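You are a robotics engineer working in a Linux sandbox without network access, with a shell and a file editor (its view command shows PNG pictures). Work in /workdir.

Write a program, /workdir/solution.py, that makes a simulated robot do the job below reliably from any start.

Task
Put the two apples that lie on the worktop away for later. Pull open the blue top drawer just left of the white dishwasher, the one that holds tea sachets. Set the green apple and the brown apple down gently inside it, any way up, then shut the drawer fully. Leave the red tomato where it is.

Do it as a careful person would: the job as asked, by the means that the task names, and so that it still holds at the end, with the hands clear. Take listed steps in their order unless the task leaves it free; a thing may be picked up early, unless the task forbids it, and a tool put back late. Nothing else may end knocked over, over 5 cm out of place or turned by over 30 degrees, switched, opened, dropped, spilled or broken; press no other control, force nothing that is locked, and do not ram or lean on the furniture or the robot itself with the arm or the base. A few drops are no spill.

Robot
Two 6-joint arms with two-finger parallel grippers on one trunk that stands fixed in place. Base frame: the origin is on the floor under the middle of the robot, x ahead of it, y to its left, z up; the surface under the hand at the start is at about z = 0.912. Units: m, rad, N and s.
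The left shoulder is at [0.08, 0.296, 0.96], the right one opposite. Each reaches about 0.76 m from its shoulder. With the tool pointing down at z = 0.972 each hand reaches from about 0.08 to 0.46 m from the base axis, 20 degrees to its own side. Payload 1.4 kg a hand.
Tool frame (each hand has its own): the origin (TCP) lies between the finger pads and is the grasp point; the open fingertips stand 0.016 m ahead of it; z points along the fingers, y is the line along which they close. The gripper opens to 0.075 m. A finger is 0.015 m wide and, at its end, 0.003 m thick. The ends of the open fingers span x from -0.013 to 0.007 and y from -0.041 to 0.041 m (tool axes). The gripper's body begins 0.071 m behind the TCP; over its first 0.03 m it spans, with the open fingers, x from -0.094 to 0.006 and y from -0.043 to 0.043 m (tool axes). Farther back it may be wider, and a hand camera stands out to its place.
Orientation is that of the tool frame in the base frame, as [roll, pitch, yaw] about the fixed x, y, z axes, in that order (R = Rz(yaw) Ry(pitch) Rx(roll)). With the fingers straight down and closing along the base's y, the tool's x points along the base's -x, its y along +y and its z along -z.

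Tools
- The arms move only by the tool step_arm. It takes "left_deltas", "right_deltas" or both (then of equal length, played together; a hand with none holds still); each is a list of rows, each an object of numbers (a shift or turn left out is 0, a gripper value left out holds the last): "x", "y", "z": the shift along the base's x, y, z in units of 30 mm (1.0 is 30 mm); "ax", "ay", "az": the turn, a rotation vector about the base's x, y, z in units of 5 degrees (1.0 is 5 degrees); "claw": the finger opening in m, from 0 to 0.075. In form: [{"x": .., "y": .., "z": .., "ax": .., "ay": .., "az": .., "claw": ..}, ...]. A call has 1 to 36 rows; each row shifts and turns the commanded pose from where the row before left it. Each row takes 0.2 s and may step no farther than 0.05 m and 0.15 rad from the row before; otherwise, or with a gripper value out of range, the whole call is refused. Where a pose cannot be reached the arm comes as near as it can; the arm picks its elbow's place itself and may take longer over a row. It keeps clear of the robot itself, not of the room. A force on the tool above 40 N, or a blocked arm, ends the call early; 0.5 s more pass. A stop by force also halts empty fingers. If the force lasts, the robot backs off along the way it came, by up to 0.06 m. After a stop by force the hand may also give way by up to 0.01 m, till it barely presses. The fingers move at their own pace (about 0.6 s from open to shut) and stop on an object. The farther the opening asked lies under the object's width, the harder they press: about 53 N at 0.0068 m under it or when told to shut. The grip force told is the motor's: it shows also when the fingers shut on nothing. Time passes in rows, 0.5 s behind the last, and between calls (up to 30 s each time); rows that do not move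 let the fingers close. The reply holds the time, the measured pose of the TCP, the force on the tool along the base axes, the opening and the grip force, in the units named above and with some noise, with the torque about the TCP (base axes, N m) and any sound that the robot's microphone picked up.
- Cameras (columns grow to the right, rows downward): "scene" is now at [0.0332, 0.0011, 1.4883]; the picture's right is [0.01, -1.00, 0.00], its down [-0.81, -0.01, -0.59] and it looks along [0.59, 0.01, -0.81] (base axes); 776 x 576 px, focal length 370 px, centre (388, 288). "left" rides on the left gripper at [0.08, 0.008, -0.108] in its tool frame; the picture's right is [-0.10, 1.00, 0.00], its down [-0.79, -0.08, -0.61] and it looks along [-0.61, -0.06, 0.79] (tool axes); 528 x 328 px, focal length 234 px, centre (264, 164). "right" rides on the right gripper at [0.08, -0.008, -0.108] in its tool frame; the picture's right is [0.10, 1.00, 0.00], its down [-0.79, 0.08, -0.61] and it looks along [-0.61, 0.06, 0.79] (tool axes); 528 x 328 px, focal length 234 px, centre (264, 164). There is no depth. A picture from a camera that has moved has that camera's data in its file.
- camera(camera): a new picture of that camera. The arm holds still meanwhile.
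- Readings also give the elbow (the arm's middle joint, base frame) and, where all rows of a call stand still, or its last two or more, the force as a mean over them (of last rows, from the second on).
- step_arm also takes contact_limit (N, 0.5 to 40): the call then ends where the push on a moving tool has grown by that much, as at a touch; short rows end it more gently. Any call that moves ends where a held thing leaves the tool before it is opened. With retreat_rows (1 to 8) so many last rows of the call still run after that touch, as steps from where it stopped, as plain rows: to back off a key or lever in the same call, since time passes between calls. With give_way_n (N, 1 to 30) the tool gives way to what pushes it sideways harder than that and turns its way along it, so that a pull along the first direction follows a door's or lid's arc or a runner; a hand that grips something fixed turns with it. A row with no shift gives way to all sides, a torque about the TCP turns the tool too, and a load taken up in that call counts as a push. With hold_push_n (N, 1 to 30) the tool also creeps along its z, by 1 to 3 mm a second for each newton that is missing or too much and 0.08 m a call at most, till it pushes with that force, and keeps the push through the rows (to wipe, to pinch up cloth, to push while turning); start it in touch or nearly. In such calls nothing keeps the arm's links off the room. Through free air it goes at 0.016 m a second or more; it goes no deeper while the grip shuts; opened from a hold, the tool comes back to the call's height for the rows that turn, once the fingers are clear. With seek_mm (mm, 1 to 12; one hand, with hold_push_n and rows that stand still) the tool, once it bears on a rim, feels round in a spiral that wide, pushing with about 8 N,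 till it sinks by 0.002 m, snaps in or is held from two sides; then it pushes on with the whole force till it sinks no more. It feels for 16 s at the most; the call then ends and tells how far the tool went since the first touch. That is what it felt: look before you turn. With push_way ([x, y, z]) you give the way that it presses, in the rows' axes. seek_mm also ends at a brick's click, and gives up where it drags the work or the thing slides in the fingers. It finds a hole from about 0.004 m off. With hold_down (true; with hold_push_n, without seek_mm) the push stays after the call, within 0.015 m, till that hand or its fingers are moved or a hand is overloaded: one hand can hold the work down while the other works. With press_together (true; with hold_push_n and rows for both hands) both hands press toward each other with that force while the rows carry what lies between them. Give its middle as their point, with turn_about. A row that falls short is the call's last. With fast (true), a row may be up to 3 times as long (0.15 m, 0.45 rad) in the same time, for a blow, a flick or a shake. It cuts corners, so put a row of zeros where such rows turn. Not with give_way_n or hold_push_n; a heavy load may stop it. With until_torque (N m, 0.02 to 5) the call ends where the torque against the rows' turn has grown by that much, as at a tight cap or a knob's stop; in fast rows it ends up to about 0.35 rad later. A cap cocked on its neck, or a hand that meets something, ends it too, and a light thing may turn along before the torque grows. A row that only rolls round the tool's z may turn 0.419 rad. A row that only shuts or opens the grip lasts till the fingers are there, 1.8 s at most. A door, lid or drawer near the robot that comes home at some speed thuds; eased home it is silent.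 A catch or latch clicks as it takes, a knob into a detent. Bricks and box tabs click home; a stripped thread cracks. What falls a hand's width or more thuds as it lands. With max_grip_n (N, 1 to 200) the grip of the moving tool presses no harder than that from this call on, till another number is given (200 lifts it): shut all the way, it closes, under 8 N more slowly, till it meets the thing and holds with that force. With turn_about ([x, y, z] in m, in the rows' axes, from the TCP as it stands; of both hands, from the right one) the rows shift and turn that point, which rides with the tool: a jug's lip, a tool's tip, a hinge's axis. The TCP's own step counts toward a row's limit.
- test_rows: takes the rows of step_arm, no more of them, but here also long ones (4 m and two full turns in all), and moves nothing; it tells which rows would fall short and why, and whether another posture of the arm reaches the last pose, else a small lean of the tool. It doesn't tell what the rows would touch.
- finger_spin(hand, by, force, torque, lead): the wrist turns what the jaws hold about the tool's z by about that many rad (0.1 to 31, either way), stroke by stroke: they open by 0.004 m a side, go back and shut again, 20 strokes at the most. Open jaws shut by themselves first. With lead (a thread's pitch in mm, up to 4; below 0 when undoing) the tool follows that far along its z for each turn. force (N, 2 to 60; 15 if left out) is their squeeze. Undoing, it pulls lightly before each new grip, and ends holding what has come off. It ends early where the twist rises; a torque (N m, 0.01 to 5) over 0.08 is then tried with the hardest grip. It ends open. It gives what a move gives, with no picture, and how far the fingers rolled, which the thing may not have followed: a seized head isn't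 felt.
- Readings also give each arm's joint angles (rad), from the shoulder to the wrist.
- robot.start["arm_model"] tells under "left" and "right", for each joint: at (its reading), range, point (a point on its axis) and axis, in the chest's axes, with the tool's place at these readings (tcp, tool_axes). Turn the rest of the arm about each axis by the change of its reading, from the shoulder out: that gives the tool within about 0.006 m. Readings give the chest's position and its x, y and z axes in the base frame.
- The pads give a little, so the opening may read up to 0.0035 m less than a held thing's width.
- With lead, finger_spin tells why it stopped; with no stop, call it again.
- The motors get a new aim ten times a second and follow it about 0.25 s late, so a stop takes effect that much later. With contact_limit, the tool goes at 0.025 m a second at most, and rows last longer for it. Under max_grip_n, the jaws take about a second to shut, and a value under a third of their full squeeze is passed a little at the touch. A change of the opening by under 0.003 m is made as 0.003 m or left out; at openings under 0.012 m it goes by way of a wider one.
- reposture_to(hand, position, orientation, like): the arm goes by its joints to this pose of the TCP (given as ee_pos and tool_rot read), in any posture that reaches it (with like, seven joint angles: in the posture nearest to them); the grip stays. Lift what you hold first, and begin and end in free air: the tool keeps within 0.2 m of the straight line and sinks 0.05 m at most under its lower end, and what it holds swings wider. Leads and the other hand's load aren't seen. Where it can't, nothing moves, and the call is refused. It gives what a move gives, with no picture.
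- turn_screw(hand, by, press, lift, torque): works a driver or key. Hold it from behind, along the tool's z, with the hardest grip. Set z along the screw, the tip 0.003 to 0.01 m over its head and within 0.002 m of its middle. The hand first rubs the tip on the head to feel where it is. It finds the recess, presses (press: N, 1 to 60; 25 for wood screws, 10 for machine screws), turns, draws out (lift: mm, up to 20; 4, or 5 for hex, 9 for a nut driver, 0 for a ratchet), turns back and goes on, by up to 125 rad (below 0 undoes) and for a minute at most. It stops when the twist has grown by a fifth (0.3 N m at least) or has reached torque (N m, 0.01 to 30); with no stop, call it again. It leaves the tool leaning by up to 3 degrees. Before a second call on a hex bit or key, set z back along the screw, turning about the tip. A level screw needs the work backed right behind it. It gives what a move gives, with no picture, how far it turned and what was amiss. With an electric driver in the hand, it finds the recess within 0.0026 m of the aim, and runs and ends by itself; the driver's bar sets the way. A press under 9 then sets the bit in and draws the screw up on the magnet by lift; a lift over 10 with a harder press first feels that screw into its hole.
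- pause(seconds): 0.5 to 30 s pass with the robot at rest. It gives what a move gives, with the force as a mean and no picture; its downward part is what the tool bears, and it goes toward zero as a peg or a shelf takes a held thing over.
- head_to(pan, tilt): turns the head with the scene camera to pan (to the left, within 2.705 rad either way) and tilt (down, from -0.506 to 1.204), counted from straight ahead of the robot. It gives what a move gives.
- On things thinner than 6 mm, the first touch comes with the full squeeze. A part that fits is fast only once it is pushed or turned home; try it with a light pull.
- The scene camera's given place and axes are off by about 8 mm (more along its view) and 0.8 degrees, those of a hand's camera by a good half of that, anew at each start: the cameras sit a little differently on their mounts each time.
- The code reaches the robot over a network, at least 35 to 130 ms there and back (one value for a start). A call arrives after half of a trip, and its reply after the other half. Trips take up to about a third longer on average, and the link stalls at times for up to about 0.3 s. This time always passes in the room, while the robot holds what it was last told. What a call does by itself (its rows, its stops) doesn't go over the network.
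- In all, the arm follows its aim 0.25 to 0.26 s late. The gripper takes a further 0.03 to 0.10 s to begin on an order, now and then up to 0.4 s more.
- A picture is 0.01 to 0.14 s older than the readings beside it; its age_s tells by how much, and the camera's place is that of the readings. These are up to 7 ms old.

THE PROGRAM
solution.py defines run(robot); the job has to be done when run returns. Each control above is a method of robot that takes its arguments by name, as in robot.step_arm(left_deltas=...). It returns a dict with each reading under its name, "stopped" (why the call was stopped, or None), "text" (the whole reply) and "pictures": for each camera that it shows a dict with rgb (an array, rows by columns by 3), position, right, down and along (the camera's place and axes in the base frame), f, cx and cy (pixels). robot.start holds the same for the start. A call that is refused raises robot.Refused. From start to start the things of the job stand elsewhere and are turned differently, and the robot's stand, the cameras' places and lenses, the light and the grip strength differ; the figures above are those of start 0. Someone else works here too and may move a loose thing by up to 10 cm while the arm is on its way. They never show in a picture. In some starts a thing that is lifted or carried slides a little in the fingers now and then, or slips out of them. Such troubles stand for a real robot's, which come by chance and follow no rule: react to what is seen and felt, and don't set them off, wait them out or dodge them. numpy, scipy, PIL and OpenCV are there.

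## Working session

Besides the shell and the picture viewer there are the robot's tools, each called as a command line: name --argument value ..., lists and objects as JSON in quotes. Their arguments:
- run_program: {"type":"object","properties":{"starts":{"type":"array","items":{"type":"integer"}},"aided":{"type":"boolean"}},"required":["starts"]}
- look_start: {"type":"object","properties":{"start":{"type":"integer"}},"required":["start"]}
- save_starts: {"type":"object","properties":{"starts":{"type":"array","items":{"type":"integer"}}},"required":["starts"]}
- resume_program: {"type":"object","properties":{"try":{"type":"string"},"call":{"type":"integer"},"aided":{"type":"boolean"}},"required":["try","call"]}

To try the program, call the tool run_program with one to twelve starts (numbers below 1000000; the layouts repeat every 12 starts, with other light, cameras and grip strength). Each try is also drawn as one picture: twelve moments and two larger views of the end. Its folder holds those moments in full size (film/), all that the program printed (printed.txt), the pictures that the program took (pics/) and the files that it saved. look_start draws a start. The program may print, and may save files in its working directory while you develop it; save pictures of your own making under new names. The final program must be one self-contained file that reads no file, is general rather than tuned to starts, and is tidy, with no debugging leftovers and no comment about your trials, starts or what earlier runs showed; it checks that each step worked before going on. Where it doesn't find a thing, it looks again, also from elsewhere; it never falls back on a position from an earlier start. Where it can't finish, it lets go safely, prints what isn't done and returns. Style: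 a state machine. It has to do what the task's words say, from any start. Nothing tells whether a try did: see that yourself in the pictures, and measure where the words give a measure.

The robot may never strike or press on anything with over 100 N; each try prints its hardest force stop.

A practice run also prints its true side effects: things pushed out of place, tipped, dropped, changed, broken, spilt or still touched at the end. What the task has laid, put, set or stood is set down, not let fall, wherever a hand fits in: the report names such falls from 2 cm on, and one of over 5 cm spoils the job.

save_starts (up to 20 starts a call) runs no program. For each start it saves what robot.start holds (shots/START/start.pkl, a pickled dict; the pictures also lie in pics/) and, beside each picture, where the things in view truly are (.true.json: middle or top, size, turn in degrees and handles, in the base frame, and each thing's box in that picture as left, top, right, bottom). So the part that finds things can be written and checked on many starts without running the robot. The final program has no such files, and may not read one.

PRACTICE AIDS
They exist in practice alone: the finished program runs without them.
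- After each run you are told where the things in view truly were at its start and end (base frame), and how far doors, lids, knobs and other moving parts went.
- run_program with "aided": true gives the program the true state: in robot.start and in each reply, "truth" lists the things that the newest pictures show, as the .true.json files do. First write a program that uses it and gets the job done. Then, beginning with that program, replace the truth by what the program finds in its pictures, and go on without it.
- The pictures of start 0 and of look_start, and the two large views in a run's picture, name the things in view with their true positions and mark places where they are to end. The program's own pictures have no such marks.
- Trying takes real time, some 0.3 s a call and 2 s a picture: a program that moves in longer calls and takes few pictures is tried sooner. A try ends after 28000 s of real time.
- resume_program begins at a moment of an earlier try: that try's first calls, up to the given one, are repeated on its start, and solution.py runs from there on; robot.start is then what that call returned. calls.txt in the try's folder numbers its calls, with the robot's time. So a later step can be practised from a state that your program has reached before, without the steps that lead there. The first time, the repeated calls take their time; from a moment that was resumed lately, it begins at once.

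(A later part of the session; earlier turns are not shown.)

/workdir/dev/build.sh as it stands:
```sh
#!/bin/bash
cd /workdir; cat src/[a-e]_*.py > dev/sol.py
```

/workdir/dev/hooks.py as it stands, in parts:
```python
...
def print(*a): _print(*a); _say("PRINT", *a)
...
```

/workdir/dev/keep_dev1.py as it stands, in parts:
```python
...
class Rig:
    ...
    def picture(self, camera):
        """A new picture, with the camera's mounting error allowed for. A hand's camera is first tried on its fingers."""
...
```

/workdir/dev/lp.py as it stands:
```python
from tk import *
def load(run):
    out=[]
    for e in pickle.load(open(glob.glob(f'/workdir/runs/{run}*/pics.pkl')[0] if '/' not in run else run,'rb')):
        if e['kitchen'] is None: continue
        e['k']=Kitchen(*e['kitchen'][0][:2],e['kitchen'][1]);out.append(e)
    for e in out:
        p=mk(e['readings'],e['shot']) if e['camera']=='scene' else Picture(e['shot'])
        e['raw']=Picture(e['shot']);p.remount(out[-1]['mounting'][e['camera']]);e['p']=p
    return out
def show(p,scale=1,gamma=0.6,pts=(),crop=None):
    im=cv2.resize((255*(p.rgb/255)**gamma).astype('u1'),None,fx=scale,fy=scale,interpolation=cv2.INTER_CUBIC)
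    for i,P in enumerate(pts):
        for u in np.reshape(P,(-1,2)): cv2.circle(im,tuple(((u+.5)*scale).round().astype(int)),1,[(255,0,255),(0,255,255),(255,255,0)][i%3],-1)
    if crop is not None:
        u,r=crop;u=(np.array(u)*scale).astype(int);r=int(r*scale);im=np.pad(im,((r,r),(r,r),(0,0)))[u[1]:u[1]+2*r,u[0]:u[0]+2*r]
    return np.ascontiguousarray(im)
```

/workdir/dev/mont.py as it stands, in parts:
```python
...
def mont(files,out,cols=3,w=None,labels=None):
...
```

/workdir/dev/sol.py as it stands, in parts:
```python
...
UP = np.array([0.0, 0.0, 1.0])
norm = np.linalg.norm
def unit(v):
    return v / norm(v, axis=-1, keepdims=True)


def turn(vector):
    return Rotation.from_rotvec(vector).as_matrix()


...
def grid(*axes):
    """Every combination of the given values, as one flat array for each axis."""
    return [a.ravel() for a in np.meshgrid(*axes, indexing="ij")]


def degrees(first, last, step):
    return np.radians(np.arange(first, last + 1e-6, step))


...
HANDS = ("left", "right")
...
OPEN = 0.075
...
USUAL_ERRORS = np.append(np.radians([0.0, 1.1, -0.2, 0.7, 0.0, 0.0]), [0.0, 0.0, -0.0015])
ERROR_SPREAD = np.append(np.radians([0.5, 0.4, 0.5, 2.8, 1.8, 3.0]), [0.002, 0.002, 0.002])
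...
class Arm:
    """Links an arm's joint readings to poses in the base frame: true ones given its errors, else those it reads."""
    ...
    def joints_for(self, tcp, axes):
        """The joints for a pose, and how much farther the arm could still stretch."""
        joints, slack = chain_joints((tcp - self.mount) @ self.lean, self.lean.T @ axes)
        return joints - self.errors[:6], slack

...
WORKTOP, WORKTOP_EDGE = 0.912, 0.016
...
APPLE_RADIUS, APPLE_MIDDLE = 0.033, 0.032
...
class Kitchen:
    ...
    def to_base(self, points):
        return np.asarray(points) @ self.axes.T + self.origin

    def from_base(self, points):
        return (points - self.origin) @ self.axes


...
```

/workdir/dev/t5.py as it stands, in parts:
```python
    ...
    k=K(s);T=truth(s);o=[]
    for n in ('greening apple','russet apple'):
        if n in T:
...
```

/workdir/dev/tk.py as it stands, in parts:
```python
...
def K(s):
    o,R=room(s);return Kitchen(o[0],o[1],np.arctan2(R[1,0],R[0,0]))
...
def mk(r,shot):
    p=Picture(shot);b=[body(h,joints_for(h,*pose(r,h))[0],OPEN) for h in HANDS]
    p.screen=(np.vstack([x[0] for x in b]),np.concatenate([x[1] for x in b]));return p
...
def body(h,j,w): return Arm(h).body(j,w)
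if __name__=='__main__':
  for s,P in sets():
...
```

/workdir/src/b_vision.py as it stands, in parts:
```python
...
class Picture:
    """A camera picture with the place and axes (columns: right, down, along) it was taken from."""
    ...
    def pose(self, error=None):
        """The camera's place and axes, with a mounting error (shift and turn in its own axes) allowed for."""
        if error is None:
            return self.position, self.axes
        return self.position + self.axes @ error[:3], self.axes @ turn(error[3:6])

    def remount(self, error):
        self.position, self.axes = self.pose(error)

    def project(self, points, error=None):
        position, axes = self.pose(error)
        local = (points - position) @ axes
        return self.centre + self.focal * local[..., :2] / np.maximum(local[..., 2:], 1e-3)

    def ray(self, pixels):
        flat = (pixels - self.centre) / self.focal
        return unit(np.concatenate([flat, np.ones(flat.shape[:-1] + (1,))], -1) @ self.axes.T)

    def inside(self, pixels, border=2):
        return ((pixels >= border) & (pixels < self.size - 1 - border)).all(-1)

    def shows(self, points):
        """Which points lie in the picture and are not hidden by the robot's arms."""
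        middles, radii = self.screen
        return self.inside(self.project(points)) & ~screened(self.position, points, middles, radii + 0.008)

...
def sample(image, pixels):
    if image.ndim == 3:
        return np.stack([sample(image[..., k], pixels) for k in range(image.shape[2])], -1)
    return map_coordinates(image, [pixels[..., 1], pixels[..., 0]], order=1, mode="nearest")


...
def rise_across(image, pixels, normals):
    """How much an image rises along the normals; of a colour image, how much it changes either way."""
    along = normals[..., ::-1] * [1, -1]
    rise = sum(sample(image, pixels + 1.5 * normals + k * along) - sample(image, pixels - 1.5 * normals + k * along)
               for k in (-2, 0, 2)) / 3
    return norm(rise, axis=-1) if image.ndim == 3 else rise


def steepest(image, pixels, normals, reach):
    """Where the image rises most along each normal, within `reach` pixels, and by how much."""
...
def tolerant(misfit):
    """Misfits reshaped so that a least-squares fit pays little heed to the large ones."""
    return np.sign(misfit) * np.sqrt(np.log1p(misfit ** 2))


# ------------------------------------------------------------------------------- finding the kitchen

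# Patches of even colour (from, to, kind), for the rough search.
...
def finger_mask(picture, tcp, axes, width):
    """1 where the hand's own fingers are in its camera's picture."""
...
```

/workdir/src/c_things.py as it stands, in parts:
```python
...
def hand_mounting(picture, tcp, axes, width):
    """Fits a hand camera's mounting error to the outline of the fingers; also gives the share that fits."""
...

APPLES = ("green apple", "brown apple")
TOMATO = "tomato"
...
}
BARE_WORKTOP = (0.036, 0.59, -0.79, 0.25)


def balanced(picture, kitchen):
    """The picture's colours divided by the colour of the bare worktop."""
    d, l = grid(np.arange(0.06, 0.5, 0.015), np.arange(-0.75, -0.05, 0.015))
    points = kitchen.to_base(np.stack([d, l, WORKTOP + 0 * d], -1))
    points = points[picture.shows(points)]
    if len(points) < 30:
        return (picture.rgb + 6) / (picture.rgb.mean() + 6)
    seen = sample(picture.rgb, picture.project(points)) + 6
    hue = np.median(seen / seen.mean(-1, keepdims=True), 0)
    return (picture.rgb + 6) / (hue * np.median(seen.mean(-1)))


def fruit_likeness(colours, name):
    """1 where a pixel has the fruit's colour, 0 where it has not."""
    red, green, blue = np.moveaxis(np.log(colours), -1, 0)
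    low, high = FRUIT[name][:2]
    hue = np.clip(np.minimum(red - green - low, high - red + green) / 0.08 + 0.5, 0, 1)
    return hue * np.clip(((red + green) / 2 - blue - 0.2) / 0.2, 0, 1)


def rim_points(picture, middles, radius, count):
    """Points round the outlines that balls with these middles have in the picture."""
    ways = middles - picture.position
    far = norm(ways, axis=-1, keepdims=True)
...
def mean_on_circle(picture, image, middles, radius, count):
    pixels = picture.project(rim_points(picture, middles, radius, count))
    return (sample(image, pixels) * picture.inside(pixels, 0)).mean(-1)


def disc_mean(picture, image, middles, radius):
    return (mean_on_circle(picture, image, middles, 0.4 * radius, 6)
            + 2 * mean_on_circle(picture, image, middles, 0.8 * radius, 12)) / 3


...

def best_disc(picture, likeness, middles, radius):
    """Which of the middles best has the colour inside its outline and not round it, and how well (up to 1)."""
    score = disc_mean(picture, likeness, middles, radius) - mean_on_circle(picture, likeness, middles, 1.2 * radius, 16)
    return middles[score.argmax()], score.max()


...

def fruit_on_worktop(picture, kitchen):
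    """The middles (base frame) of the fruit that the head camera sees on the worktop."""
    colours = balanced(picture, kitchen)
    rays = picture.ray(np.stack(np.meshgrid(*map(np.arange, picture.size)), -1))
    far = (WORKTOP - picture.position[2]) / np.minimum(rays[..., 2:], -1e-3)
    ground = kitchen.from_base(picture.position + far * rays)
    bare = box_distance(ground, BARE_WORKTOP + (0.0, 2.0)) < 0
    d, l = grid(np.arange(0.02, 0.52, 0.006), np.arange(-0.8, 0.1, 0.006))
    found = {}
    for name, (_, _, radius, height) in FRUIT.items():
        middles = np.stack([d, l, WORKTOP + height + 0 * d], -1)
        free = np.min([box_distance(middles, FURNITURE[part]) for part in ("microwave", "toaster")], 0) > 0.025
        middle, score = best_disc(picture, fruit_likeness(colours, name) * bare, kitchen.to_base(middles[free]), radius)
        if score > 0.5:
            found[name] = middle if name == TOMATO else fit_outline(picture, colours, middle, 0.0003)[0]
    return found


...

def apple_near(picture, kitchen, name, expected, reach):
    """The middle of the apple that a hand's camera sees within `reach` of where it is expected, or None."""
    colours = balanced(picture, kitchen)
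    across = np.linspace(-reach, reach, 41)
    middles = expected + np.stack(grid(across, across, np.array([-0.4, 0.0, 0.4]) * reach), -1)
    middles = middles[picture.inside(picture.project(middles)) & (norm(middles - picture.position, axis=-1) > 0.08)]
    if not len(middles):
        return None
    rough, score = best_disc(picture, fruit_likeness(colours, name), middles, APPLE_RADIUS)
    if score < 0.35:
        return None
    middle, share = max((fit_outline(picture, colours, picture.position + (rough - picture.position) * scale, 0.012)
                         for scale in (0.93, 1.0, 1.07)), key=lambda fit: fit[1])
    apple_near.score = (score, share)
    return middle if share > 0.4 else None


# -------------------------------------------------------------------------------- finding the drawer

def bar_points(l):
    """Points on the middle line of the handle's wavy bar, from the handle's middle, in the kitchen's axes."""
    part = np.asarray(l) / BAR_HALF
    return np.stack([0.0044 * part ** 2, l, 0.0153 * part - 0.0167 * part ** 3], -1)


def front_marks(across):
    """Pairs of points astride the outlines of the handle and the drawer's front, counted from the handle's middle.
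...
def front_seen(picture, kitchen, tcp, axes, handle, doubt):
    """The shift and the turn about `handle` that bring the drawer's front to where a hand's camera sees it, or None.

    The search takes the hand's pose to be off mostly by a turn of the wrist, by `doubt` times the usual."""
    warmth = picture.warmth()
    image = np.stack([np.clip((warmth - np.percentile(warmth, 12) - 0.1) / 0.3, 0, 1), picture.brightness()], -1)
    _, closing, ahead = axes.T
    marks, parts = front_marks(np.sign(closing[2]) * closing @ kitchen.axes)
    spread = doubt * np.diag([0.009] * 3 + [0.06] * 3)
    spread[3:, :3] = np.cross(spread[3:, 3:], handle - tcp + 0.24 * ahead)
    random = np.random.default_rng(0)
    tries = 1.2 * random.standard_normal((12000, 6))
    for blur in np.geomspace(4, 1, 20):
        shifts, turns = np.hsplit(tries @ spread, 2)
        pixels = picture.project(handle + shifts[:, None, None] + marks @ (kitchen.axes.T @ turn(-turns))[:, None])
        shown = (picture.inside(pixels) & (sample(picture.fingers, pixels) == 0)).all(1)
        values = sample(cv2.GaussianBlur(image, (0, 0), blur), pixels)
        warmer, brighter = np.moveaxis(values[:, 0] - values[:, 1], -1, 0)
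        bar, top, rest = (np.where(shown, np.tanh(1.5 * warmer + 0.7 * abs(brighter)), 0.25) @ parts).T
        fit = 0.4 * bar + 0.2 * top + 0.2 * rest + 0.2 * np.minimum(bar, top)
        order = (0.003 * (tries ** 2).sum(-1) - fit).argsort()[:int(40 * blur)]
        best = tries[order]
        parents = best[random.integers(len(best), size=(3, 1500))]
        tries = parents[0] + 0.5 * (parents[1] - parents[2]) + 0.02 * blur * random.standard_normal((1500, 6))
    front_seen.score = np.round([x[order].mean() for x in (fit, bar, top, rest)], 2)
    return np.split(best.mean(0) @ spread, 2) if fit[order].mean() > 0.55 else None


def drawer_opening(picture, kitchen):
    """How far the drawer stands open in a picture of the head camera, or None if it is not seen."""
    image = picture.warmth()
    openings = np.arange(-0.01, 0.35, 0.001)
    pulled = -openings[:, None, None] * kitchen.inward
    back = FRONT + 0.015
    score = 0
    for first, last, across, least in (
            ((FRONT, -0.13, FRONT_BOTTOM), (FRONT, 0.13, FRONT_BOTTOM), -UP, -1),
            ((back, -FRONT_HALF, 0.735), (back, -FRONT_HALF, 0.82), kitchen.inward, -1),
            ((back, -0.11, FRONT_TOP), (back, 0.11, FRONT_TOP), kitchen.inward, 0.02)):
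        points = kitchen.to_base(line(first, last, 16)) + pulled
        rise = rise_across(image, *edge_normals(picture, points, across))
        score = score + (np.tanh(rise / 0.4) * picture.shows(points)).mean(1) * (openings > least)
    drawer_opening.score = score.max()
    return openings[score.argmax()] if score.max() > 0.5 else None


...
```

View /workdir/dev/m1.png

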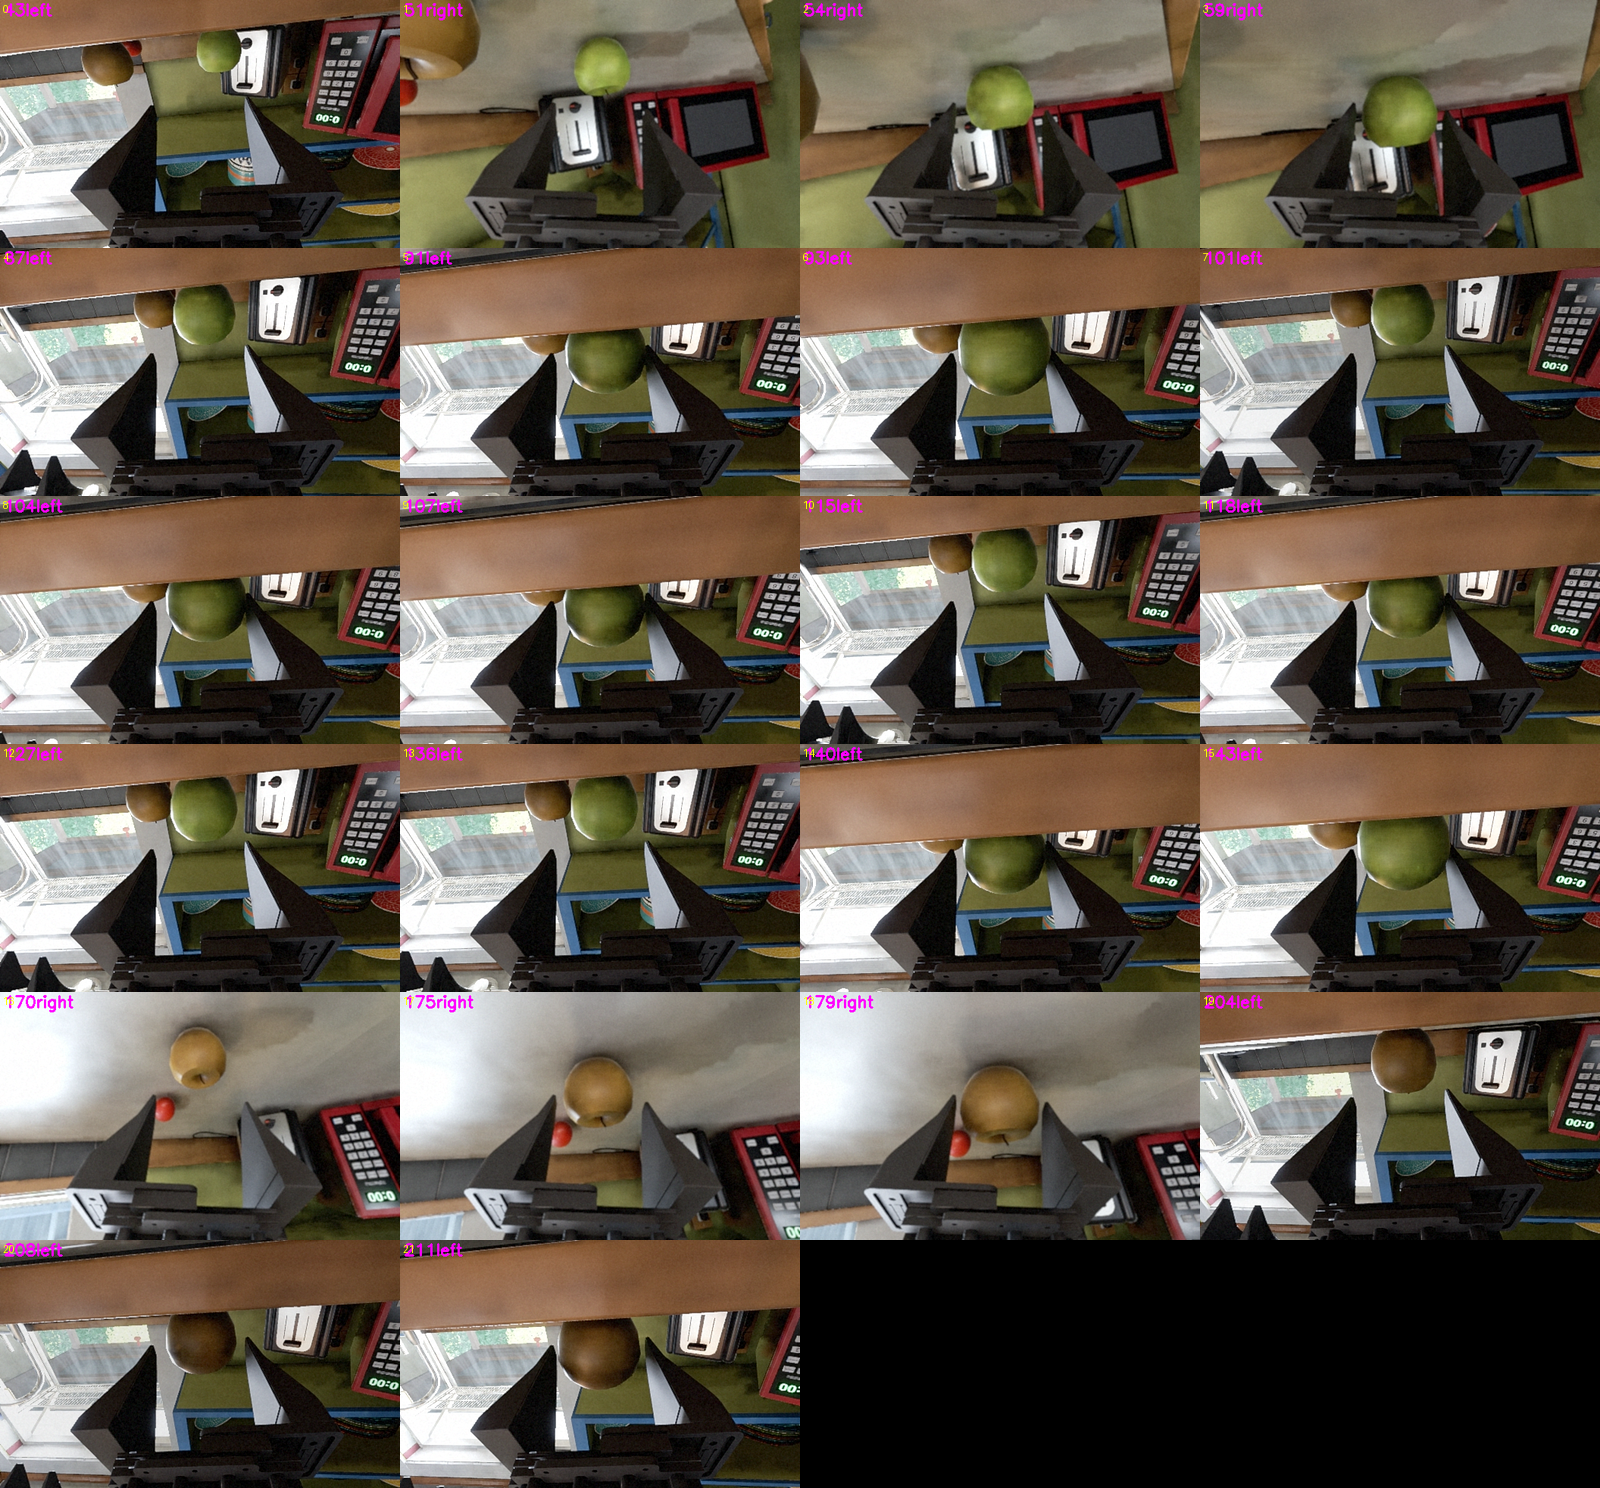

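```bash
cd /workdir/dev; cat > t15.py <<'EOF'
from lp import *
def tint(p,k):
    d,l=grid(np.arange(0.06,0.5,0.015),np.arange(-0.75,-0.05,0.015))
    pts=k.to_base(np.stack([d,l,WORKTOP+0*d],-1));pts=pts[p.shows(pts)&((pts-p.position)@p.axes[:,2]>0.03)]
    pts=pts[sample(p.fingers,p.project(pts))==0]
    if len(pts)<10: return len(pts),None
    s=np.log(sample(p.rgb,p.project(pts))+6)
    return len(pts),np.median(np.c_[s[:,0]-s[:,1],s[:,2]-s[:,1],s[:,1]],0).round(2)
for s in range(20):
    st=pickle.load(open(f'../shots/{s}/start.pkl','rb'));o=[]
    for h in HANDS:
        p=Picture(st['pictures'][h]);p.fingers=finger_mask(p,*pose(st,h),OPEN);o.append(tint(p,K(s)))
    print(s,o,tint(mk(st,st['pictures']['scene']),K(s)))
for r in ('017_start1','017_start2','017_start6','017_start7','017_start10'):
  for e in load(r+'/'*0 if 0 else f'/workdir/runs/{r}/pics.pkl'):
    if e['camera']!='scene' and 'apple' in e['tag']:
        p=e['p'];p.fingers=finger_mask(p,*pose(e['readings'],e['camera']),OPEN)
        if p.position[2]>0.93:print(r,e['n'],e['camera'],tint(p,e['k']),p.position[2].round(3))
EOF
python3 t15.py
```

```text
0 [(323, array([ 0.18, -0.25,  4.34], dtype=float32)), (751, array([ 0.1 , -0.09,  4.7 ], dtype=float32))] (1181, array([ 0.15, -0.21,  4.68], dtype=float32))
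1 [(632, array([ 0.13, -0.2 ,  4.71], dtype=float32)), (818, array([ 0.03, -0.01,  4.76], dtype=float32))] (1055, array([ 0.03, -0.11,  4.8 ], dtype=float32))
2 [(0, None), (54, array([-0.  , -0.  ,  5.38], dtype=float32))] (793, array([ 0.09, -0.16,  4.75], dtype=float32))
3 [(606, array([ 0.07, -0.21,  4.63], dtype=float32)), (798, array([ 0.06, -0.09,  4.77], dtype=float32))] (1071, array([ 0.05, -0.19,  4.71], dtype=float32))
4 [(378, array([ 0.18, -0.34,  4.21], dtype=float32)), (763, array([ 0.08, -0.07,  4.41], dtype=float32))] (1148, array([ 0.13, -0.2 ,  4.49], dtype=float32))
5 [(0, None), (19, array([ 0.05, -0.09,  5.17], dtype=float32))] (1410, array([ 0.04, -0.11,  5.04], dtype=float32))
6 [(0, None), (53, array([ 0.01, -0.05,  5.17], dtype=float32))] (668, array([ 0.08, -0.14,  4.7 ], dtype=float32))
7 [(361, array([ 0.12, -0.17,  4.58], dtype=float32)), (750, array([ 0.06, -0.07,  5.03], dtype=float32))] (1161, array([ 0.1 , -0.15,  4.96], dtype=float32))
8 [(380, array([ 0.15, -0.17,  4.65], dtype=float32)), (762, array([ 0.03, -0.04,  5.22], dtype=float32))] (1157, array([ 0.03, -0.1 ,  4.91], dtype=float32))
9 [(381, array([ 0.1 , -0.15,  4.62], dtype=float32)), (757, array([ 0.06, -0.06,  4.81], dtype=float32))] (1140, array([ 0.09, -0.15,  4.74], dtype=float32))
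10 [(0, None), (19, array([ 0.03, -0.  ,  5.2 ], dtype=float32))] (1410, array([ 0.01, -0.02,  5.09], dtype=float32))
11 [(360, array([ 0.07, -0.15,  4.45], dtype=float32)), (768, array([ 0.05, -0.01,  4.73], dtype=float32))] (1169, array([ 0.04, -0.07,  4.81], dtype=float32))
12 [(346, array([ 0.12, -0.13,  4.58], dtype=float32)), (756, array([ 0.02, -0.02,  5.08], dtype=float32))] (1168, array([ 0.07, -0.08,  4.85], dtype=float32))
13 [(627, array([ 0.1 , -0.2 ,  4.81], dtype=float32)), (818, array([ 0.05, -0.05,  4.71], dtype=float32))] (1051, array([ 0.12, -0.19,  4.66], dtype=float32))
14 [(0, None), (48, array([ 0.  , -0.01,  5.16], dtype=float32))] (776, array([ 0.08, -0.12,  4.55], dtype=float32))
15 [(598, array([ 0.09, -0.09,  5.02], dtype=float32)), (808, array([ 0.05, -0.02,  5.04], dtype=float32))] (1064, array([ 0.08, -0.08,  5.07], dtype=float32))
16 [(340, array([ 0.12, -0.25,  4.67], dtype=float32)), (760, array([ 0.07, -0.06,  4.4 ], dtype=float32))] (1137, array([ 0.13, -0.19,  4.75], dtype=float32))
17 [(0, None), (13, array([ 0.04, -0.03,  5.36], dtype=float32))] (1410, array([ 0.08, -0.04,  5.03], dtype=float32))
18 [(0, None), (52, array([ 0.  , -0.14,  5.16], dtype=float32))] (675, array([ 0.14, -0.21,  4.71], dtype=float32))
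19 [(328, array([ 0.13, -0.18,  4.4 ], dtype=float32)), (755, array([ 0.06, -0.05,  4.44], dtype=float32))] (1171, array([ 0.12, -0.18,  4.71], dtype=float32))
017_start1 36 right (854, array([ 0.07, -0.16,  4.87], dtype=float32)) 1.052
017_start1 42 right (741, array([ 0.04, -0.19,  4.74], dtype=float32)) 1.005
017_start1 46 right (700, array([ 0.03, -0.2 ,  4.77], dtype=float32)) 0.991
017_start1 72 right (492, array([ 0.06, -0.05,  4.99], dtype=float32)) 1.083
017_start1 76 right (418, array([ 0.05, -0.05,  4.95], dtype=float32)) 1.025
017_start1 81 right (383, array([ 0.07, -0.06,  4.76], dtype=float32)) 1.006
017_start2 51 right (567, array([ 0.06, -0.2 ,  4.69], dtype=float32)) 1.016
017_start2 54 right (508, array([ 0.06, -0.2 ,  4.72], dtype=float32)) 0.972
017_start2 59 right (469, array([ 0.08, -0.21,  4.65], dtype=float32)) 0.957
017_start2 170 right (940, array([ 0.05, -0.11,  4.78], dtype=float32)) 1.078
017_start2 175 right (792, array([ 0.05, -0.11,  4.7 ], dtype=float32)) 1.023
017_start2 179 right (717, array([ 0.06, -0.12,  4.65], dtype=float32)) 1.004
017_start6 38 right (1163, array([ 0.06, -0.11,  4.88], dtype=float32)) 1.033
017_start6 42 right (924, array([ 0.04, -0.13,  4.77], dtype=float32)) 0.987
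017_start6 45 right (864, array([ 0.01, -0.23,  4.41], dtype=float32)) 0.972
017_start6 69 right (548, array([ 0.03, -0.03,  5.38], dtype=float32)) 1.043
017_start6 73 right (488, array([ 0.03, -0.05,  5.28], dtype=float32)) 0.991
017_start6 76 right (458, array([ 0.04, -0.06,  5.24], dtype=float32)) 0.981
017_start7 36 right (687, array([ 0.12, -0.21,  4.76], dtype=float32)) 1.054
017_start7 40 right (619, array([ 0.09, -0.24,  4.84], dtype=float32)) 1.003
017_start7 43 right (577, array([ 0.08, -0.33,  4.84], dtype=float32)) 0.984
017_start7 67 right (658, array([ 0.05, -0.06,  5.36], dtype=float32)) 1.047
017_start7 70 right (578, array([ 0.05, -0.07,  5.35], dtype=float32)) 0.997
017_start7 72 right (529, array([ 0.13, -0.18,  4.93], dtype=float32)) 0.98
017_start10 39 left (903, array([-0.  , -0.  ,  5.49], dtype=float32)) 1.123
017_start10 43 left (754, array([-0.  , -0.  ,  5.47], dtype=float32)) 1.055
017_start10 45 left (730, array([-0.01, -0.  ,  5.36], dtype=float32)) 1.035
017_start10 73 left (778, array([ 0.  , -0.  ,  5.27], dtype=float32)) 1.033
017_start10 76 left (737, array([ 0.01, -0.01,  5.24], dtype=float32)) 0.994
017_start10 78 left (696, array([ 0.02, -0.02,  5.16], dtype=float32)) 0.975
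```

```bash
cd /workdir; python3 - <<'EOF'
p='/workdir/src/c_things.py';s=open(p).read()
def rep(a,b,n=1):
    global s
    assert s.count(a)==n,(a,s.count(a))
    s=s.replace(a,b)
def between(a,b,new):
    global s
    i=s.index(a);j=s.index(b,i)
    s=s[:i]+new+s[j:]
between('BARE_WORKTOP =','def fruit_likeness','''BARE_WORKTOP = (0.036, 0.59, -0.79, 0.25)
USUAL_WORKTOP_COLOUR = np.array([125.0, 117.0, 104.0])


def in_view(picture, kitchen, points):
    """Which points lie in the picture and are hidden neither by the fingers nor by the worktop's edge."""
    pixels = picture.project(points)
    eye, places = kitchen.from_base(picture.position), kitchen.from_base(points)
    part = (WORKTOP_EDGE - eye[0]) / (places[..., 0] - eye[0] + 1e-9)
    sunk = (part > 0) & (part < 1) & (eye[2] + part * (places[..., 2] - eye[2]) < WORKTOP + 0.004)
    return picture.inside(pixels) & (sample(picture.fingers, pixels) == 0) & ~sunk


def balanced(picture, kitchen):
    """The picture's colours divided by the colour of the bare worktop."""
    d, l = grid(np.arange(0.06, 0.5, 0.015), np.arange(-0.75, -0.05, 0.015))
    points = kitchen.to_base(np.stack([d, l, WORKTOP + 0 * d], -1))
    points = points[picture.shows(points) & in_view(picture, kitchen, points)]
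    if len(points) < 200 or picture.position[2] < WORKTOP + 0.05:
        return (picture.rgb + 6) / USUAL_WORKTOP_COLOUR
    seen = sample(picture.rgb, picture.project(points)) + 6
    hue = np.median(seen / seen.mean(-1, keepdims=True), 0)
    return (picture.rgb + 6) / (hue * np.median(seen.mean(-1)))


''')
between('def best_disc(','def fruit_on_worktop','''def colour_contrasts(colours):
    red, green, blue = np.moveaxis(np.log(colours + 0.05), -1, 0)
    return np.stack([red - green, (red + green) / 2 - blue, 0.4 * green], -1)


def fit_outline(picture, kitchen, image, start, spread):
    """Fits an apple to the outline within about `spread` of `start`; also gives the share of the outline that fits.

    An apple is a ball but for its flat top, which is left out."""
    middle = start
    for part in (0.2, 0.1, 0.06):
        rim = rim_points(picture, middle, APPLE_RADIUS, 72)
        pixels = picture.project(rim[(rim[:, 2] < middle[2] + 0.023) & in_view(picture, kitchen, rim)])
        if len(pixels) < 15:
            return start, 0.0
        inward = picture.project(middle) - pixels
        size = norm(inward, axis=-1).mean()
        found, rise = steepest(image, pixels, unit(inward), max(part * size, 2))
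        rays = picture.ray(found[rise > 0.06])

        def misfit(place):
            return norm(np.cross(place - picture.position, rays), axis=-1) - APPLE_RADIUS

        middle = least_squares(lambda v: np.append(tolerant(misfit(v) / (0.012 * part)), (v - start) / spread),
                               middle, x_scale=0.01, max_nfev=25).x
    return middle, (abs(misfit(middle)) < max(0.0012, APPLE_RADIUS / size)).sum() / len(pixels)


''')
rep('''        middle, score = best_disc(picture, fruit_likeness(colours, name) * bare, kitchen.to_base(middles[free]), radius)
        if score > 0.5:
            found[name] = middle if name == TOMATO else fit_outline(picture, colours, middle, 0.0003)[0]
''','''        middles, likeness = kitchen.to_base(middles[free]), fruit_likeness(colours, name) * bare
        score = disc_mean(picture, likeness, middles, radius) - mean_on_circle(picture, likeness, middles, 1.2 * radius, 16)
        if score.max() > 0.5:
            found[name] = middles[score.argmax()]
            if name in APPLES:
                found[name] = fit_outline(picture, kitchen, colour_contrasts(colours), found[name], [0.03, 0.03, 0.0003])[0]
''')
between('def apple_near(','# -------------------------------------------------------------------------------- finding the drawer','''def apple_near(picture, kitchen, name, expected, reach):
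    """The middle of the apple that a hand's camera sees within `reach` of where it is expected, or None."""
    colours = balanced(picture, kitchen)
    likeness, contrasts = fruit_likeness(colours, name), colour_contrasts(colours)

    def mean_round(middles, radius, count, measure):
        points = rim_points(picture, middles, radius, count)
        shown = in_view(picture, kitchen, points)
        return ((measure(picture.project(points)) * shown).sum(-1) + 0.05 * count) / (shown.sum(-1) + 0.1 * count)

    def fit(tries, blur):
        middles, image = expected + tries * reach / 3, blur * cv2.GaussianBlur(contrasts, (0, 0), blur)
        inner, middle, outer = (mean_round(middles, part * APPLE_RADIUS, 12, lambda pixels: sample(likeness, pixels))
                                for part in (0.4, 0.85, 1.2))
        outline = mean_round(middles, APPLE_RADIUS, 24, lambda pixels: np.tanh(
            rise_across(image, pixels, unit(pixels.mean(-2, keepdims=True) - pixels)) / 0.3))
        apple_near.parts = np.stack([inner, middle, outer, outline], -1)
        return 0.15 * inner + 0.3 * middle - 0.15 * outer + 0.55 * outline

    best, score = evolve(fit, 3, np.geomspace(4, 1.3, 7), 250)
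    middle, share = fit_outline(picture, kitchen, contrasts, expected + best * reach / 3, 0.002)
    apple_near.score = np.round([score, share, *apple_near.parts.mean(0)], 2)
    return middle if score > 0.55 and share > 0.4 and norm(middle - expected) < reach else None


''')
between('''    random = np.random.default_rng(0)
    tries = 1.2''','def drawer_opening','''
    def fit(tries, blur):
        shifts, turns = np.hsplit(tries @ spread, 2)
        pixels = picture.project(handle + shifts[:, None, None] + marks @ (kitchen.axes.T @ turn(-turns))[:, None])
        shown = (picture.inside(pixels) & (sample(picture.fingers, pixels) == 0)).all(1)
        values = sample(cv2.GaussianBlur(image, (0, 0), blur), pixels)
        warmer, brighter = np.moveaxis(values[:, 0] - values[:, 1], -1, 0)
        bar, top, rest = (np.where(shown, np.tanh(1.5 * warmer + 0.7 * abs(brighter)), 0.25) @ parts).T
        return 0.4 * bar + 0.2 * top + 0.2 * rest + 0.2 * np.minimum(bar, top)

    best, score = evolve(fit, 6, np.geomspace(4, 1, 20), 1500)
    front_seen.score = round(score, 2)
    return np.split(best @ spread, 2) if score > 0.55 else None


''')
open(p,'w').write(s)
p='/workdir/src/b_vision.py';s=open(p).read()
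rep('''# ------------------------------------------------------------------------------- finding the kitchen
''','''def evolve(fit, size, blurs, count):
    """Searches `size` values, each about 1 at most as a rule, for the best `fit(tries, blur)` as the blur wanes.

    Gives the values and their fit."""
    random = np.random.default_rng(0)
    tries = 1.2 * random.standard_normal((8 * count, size))
    for blur in blurs:
        fits = fit(tries, blur)
        order = (0.003 * (tries ** 2).sum(-1) - fits).argsort()[:int(blur * count / 37)]
        best = tries[order]
        parents = best[random.integers(len(best), size=(3, count))]
        tries = parents[0] + 0.5 * (parents[1] - parents[2]) + 0.02 * blur * random.standard_normal((count, size))
    return best.mean(0), fits[order].mean()


# ------------------------------------------------------------------------------- finding the kitchen
''')
open(p,'w').write(s)
EOF
dev/build.sh; cd dev; cat > t16.py <<'EOF'
from lp import *
NM={'green apple':'greening apple','brown apple':'russet apple'}
def hpic(shot,r,h,arm,mount=None):
    p=Picture(shot);rt,ra=pose(r,h);t,a=arm.pose(joints_for(h,rt,ra)[0]);tw=a@ra.T
    p.position,p.axes=t+tw@(p.position-rt),tw@p.axes
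    err,fit=hand_mounting(p,t,a,r[h+'_width']) if mount is None else (mount,1)
    p.remount(err);p.fingers=finger_mask(p,t,a,r[h+'_width']);return p,t,a,err,fit
def overlay(p,k,ms,txt):
    im=(255*(p.rgb/255)**0.7).astype('u1').copy()
    for m,c in zip(ms,((255,255,0),(255,0,255))):
        if m is None: continue
        R=rim_points(p,m,APPLE_RADIUS,36)
        for u in p.project(R[in_view(p,k,R)]): cv2.circle(im,tuple(np.round(u).astype(int)),1,c,-1)
    im=im[:240,130:400].copy();cv2.putText(im,txt,(5,20),0,0.6,(0,255,255),2);return im
def cases(runs):
  for run in runs:
    s=int(run.split('start')[1]);k=K(s);P=pickle.load(open(f'../runs/{run}/pics.pkl','rb'));tr={}
    for h in HANDS:
        L=[]
        for e in P:
            tr.update(e['truth'])
            if e['camera']==h and 'apple' in e['tag'] and 'held' not in e['tag']:
                t,a=pose(e['readings'],h);c={n:np.array(tr[m]['centre'])+0.004*UP for n,m in NM.items()}
                n=min(c,key=lambda n:norm(c[n]-t-0.06*a[:,2]));L.append((e,n,c[n]))
        if L: yield run,k,h,L
if __name__=='__main__':
  ims=[];rnd=np.random.default_rng(0)
  for run,k,h,L in cases(sys.argv[1:]):
    arm=Arm(h,USUAL_ERRORS);F=[hpic(e['shot'],e['readings'],h,arm)[3:] for e,_,_ in L];mount=max(F,key=lambda f:f[1])[0]
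    S=[]
    for e,n,c in L:
        p,t,a,_,_=hpic(e['shot'],e['readings'],h,arm,mount);m=apple_near(p,k,n,c,0.045)
        if m is not None: S.append((joints_for(h,*pose(e['readings'],h))[0],(m-t)@a,c))
    def mis(x):
        A=Arm(h,x);return np.concatenate([(x-USUAL_ERRORS)/ERROR_SPREAD]+[(A.pose(j)[0]+A.pose(j)[1]@q-c)/0.004 for j,q,c in S])
    x=least_squares(mis,USUAL_ERRORS,loss='soft_l1',x_scale=ERROR_SPREAD).x;arm=Arm(h,x);print(run,h,np.degrees(x[:6]).round(1),(x[6:]*1000).round())
    for e,n,c in L:
        p,t,a,_,_=hpic(e['shot'],e['readings'],h,arm,mount);o=[];t0=time.time()
        for reach,sg in ((0.045,0.012),(0.045,0.012),(0.02,0.004),(0.02,0.004)):
            ex=c+rnd.standard_normal(3)*sg;m=apple_near(p,k,n,ex,reach);o.append('      None    ' if m is None else str(((m-c)@a*1000).round()))
        print(' ',e['n'],n[:5],round(norm(c-t),3),*o,apple_near.score,round((time.time()-t0)/4,2));ims.append(overlay(p,k,(c,m),str(e['n'])))
  mont(ims,'m1.png',6,270)
EOF
python3 t16.py 017_start2
```

```text
017_start2 left [-0.   1.3 -0.2  0.5 -2.3 -1.6] [-1.  4. -2.]
  43 green 0.168 [-2. -1. 11.] [-1. -2. 10.] [-1. -2.  7.] [-0. -2.  6.] [0.81 0.88 0.95 0.94 0.22 0.75] 0.25
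  87 green 0.085 [ 2. -2. -4.] [ 2. -2. -4.] [ 2. -2. -4.] [ 2. -2. -4.] [0.76 0.89 0.95 0.95 0.54 0.76] 0.29
  91 green 0.023 [0. 0. 1.] [0. 0. 1.] [0. 0. 1.] [0. 0. 1.] [0.74 0.86 0.95 0.93 0.58 0.72] 0.29
  93 green 0.012 [-1.  2. -0.] [-0.  2. -1.] [-0.  2. -1.] [-0.  2. -1.] [0.76 0.75 0.95 0.93 0.44 0.71] 0.3
  101 green 0.08 [ 2. -2. -4.] [ 2. -2. -4.] [ 2. -2. -4.] [ 2. -2. -4.] [0.75 0.91 0.95 0.95 0.58 0.73] 0.28
  104 green 0.023 [-1.  0.  2.] [-1.  0.  2.] [-1.  0.  2.] [-0.  0.  1.] [0.74 1.   0.95 0.93 0.58 0.73] 0.26
  107 green 0.019 [-16.  -3.  22.] [-14.  -2.  19.] [-1.  4.  0.] [-2.  4.  1.] [0.73 0.79 0.95 0.88 0.57 0.74] 0.21
  115 green 0.077 [ 1. -2. -2.] [ 1. -2. -2.] [ 1. -2. -3.] [ 1. -2. -3.] [0.75 0.89 0.95 0.94 0.59 0.73] 0.17
  118 green 0.027 [-2.  0.  2.] [-2.  0.  2.] [-2.  0.  2.] [-2.  0.  2.] [0.73 0.85 0.95 0.93 0.56 0.71] 0.2
  127 green 0.073 [ 2. -2. -3.] [ 1. -2. -3.] [ 2. -2. -3.] [ 2. -2. -3.] [0.74 0.94 0.95 0.94 0.52 0.71] 0.24
  136 green 0.073 [ 0. -2. -2.] [ 0. -2. -2.] [ 1. -2. -4.] [ 1. -2. -2.] [0.74 0.95 0.95 0.94 0.51 0.7 ] 0.2
  140 green 0.019 [-1. -1. -0.] [-1. -1.  0.] [-0. -1. -1.] [-1. -1. -0.] [0.73 0.74 0.94 0.92 0.58 0.72] 0.16
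  143 green 0.014 [-2.  0. -0.] [-2.  0. -0.] [-2.  0. -0.] [-2.  0. -0.] [0.75 0.68 0.95 0.93 0.46 0.7 ] 0.22
  204 brown 0.071 [ 1. -1.  3.] [ 1. -1.  4.] [ 1. -1.  4.] [ 1. -1.  4.] [0.85 0.72 0.95 0.94 0.16 0.81] 0.27
  208 brown 0.042 [-2.  3.  3.] [-2.  3.  3.] [-2.  3.  3.] [-2.  3.  3.] [0.85 0.85 0.95 0.93 0.07 0.78] 0.27
  211 brown 0.017 [0. 3. 1.] [0. 3. 1.] [0. 3. 1.] [0. 3. 1.] [0.87 0.94 0.95 0.94 0.08 0.83] 0.26
017_start2 right [ 0.1  0.9 -0.5  0.  -0.2 -1.5] [-3.  1. -0.]
  51 green 0.099 [-1.  3. -1.] [-1.  3. -0.] [-1.  3. -1.] [-1.  3. -1.] [0.89 0.8  0.95 0.95 0.05 0.85] 0.22
  54 green 0.046 [-2.  2.  1.] [-2.  2.  1.] [-2.  2.  1.] [-2.  2.  1.] [0.83 0.57 0.95 0.94 0.05 0.75] 0.24
  59 green 0.024 [-1.  1. -1.]       None     [-1.  1. -1.] [-1.  1. -1.] [0.88 0.75 0.95 0.95 0.06 0.83] 0.25
  170 brown 0.096 [ 0. -1.  5.] [ 0. -1.  4.] [ 0. -1.  5.] [ 0. -1.  5.] [0.86 0.92 0.95 0.92 0.05 0.81] 0.14
  175 brown 0.038 [-1. -3.  5.] [-1. -3.  5.] [-2. -3.  6.] [-1. -3.  5.] [0.85 0.86 0.95 0.94 0.05 0.79] 0.14
  179 brown 0.016 [-1. -3.  4.] [-1. -3.  3.] [-1. -3.  3.] [-1. -3.  3.] [0.84 0.91 0.95 0.95 0.09 0.77] 0.15
```

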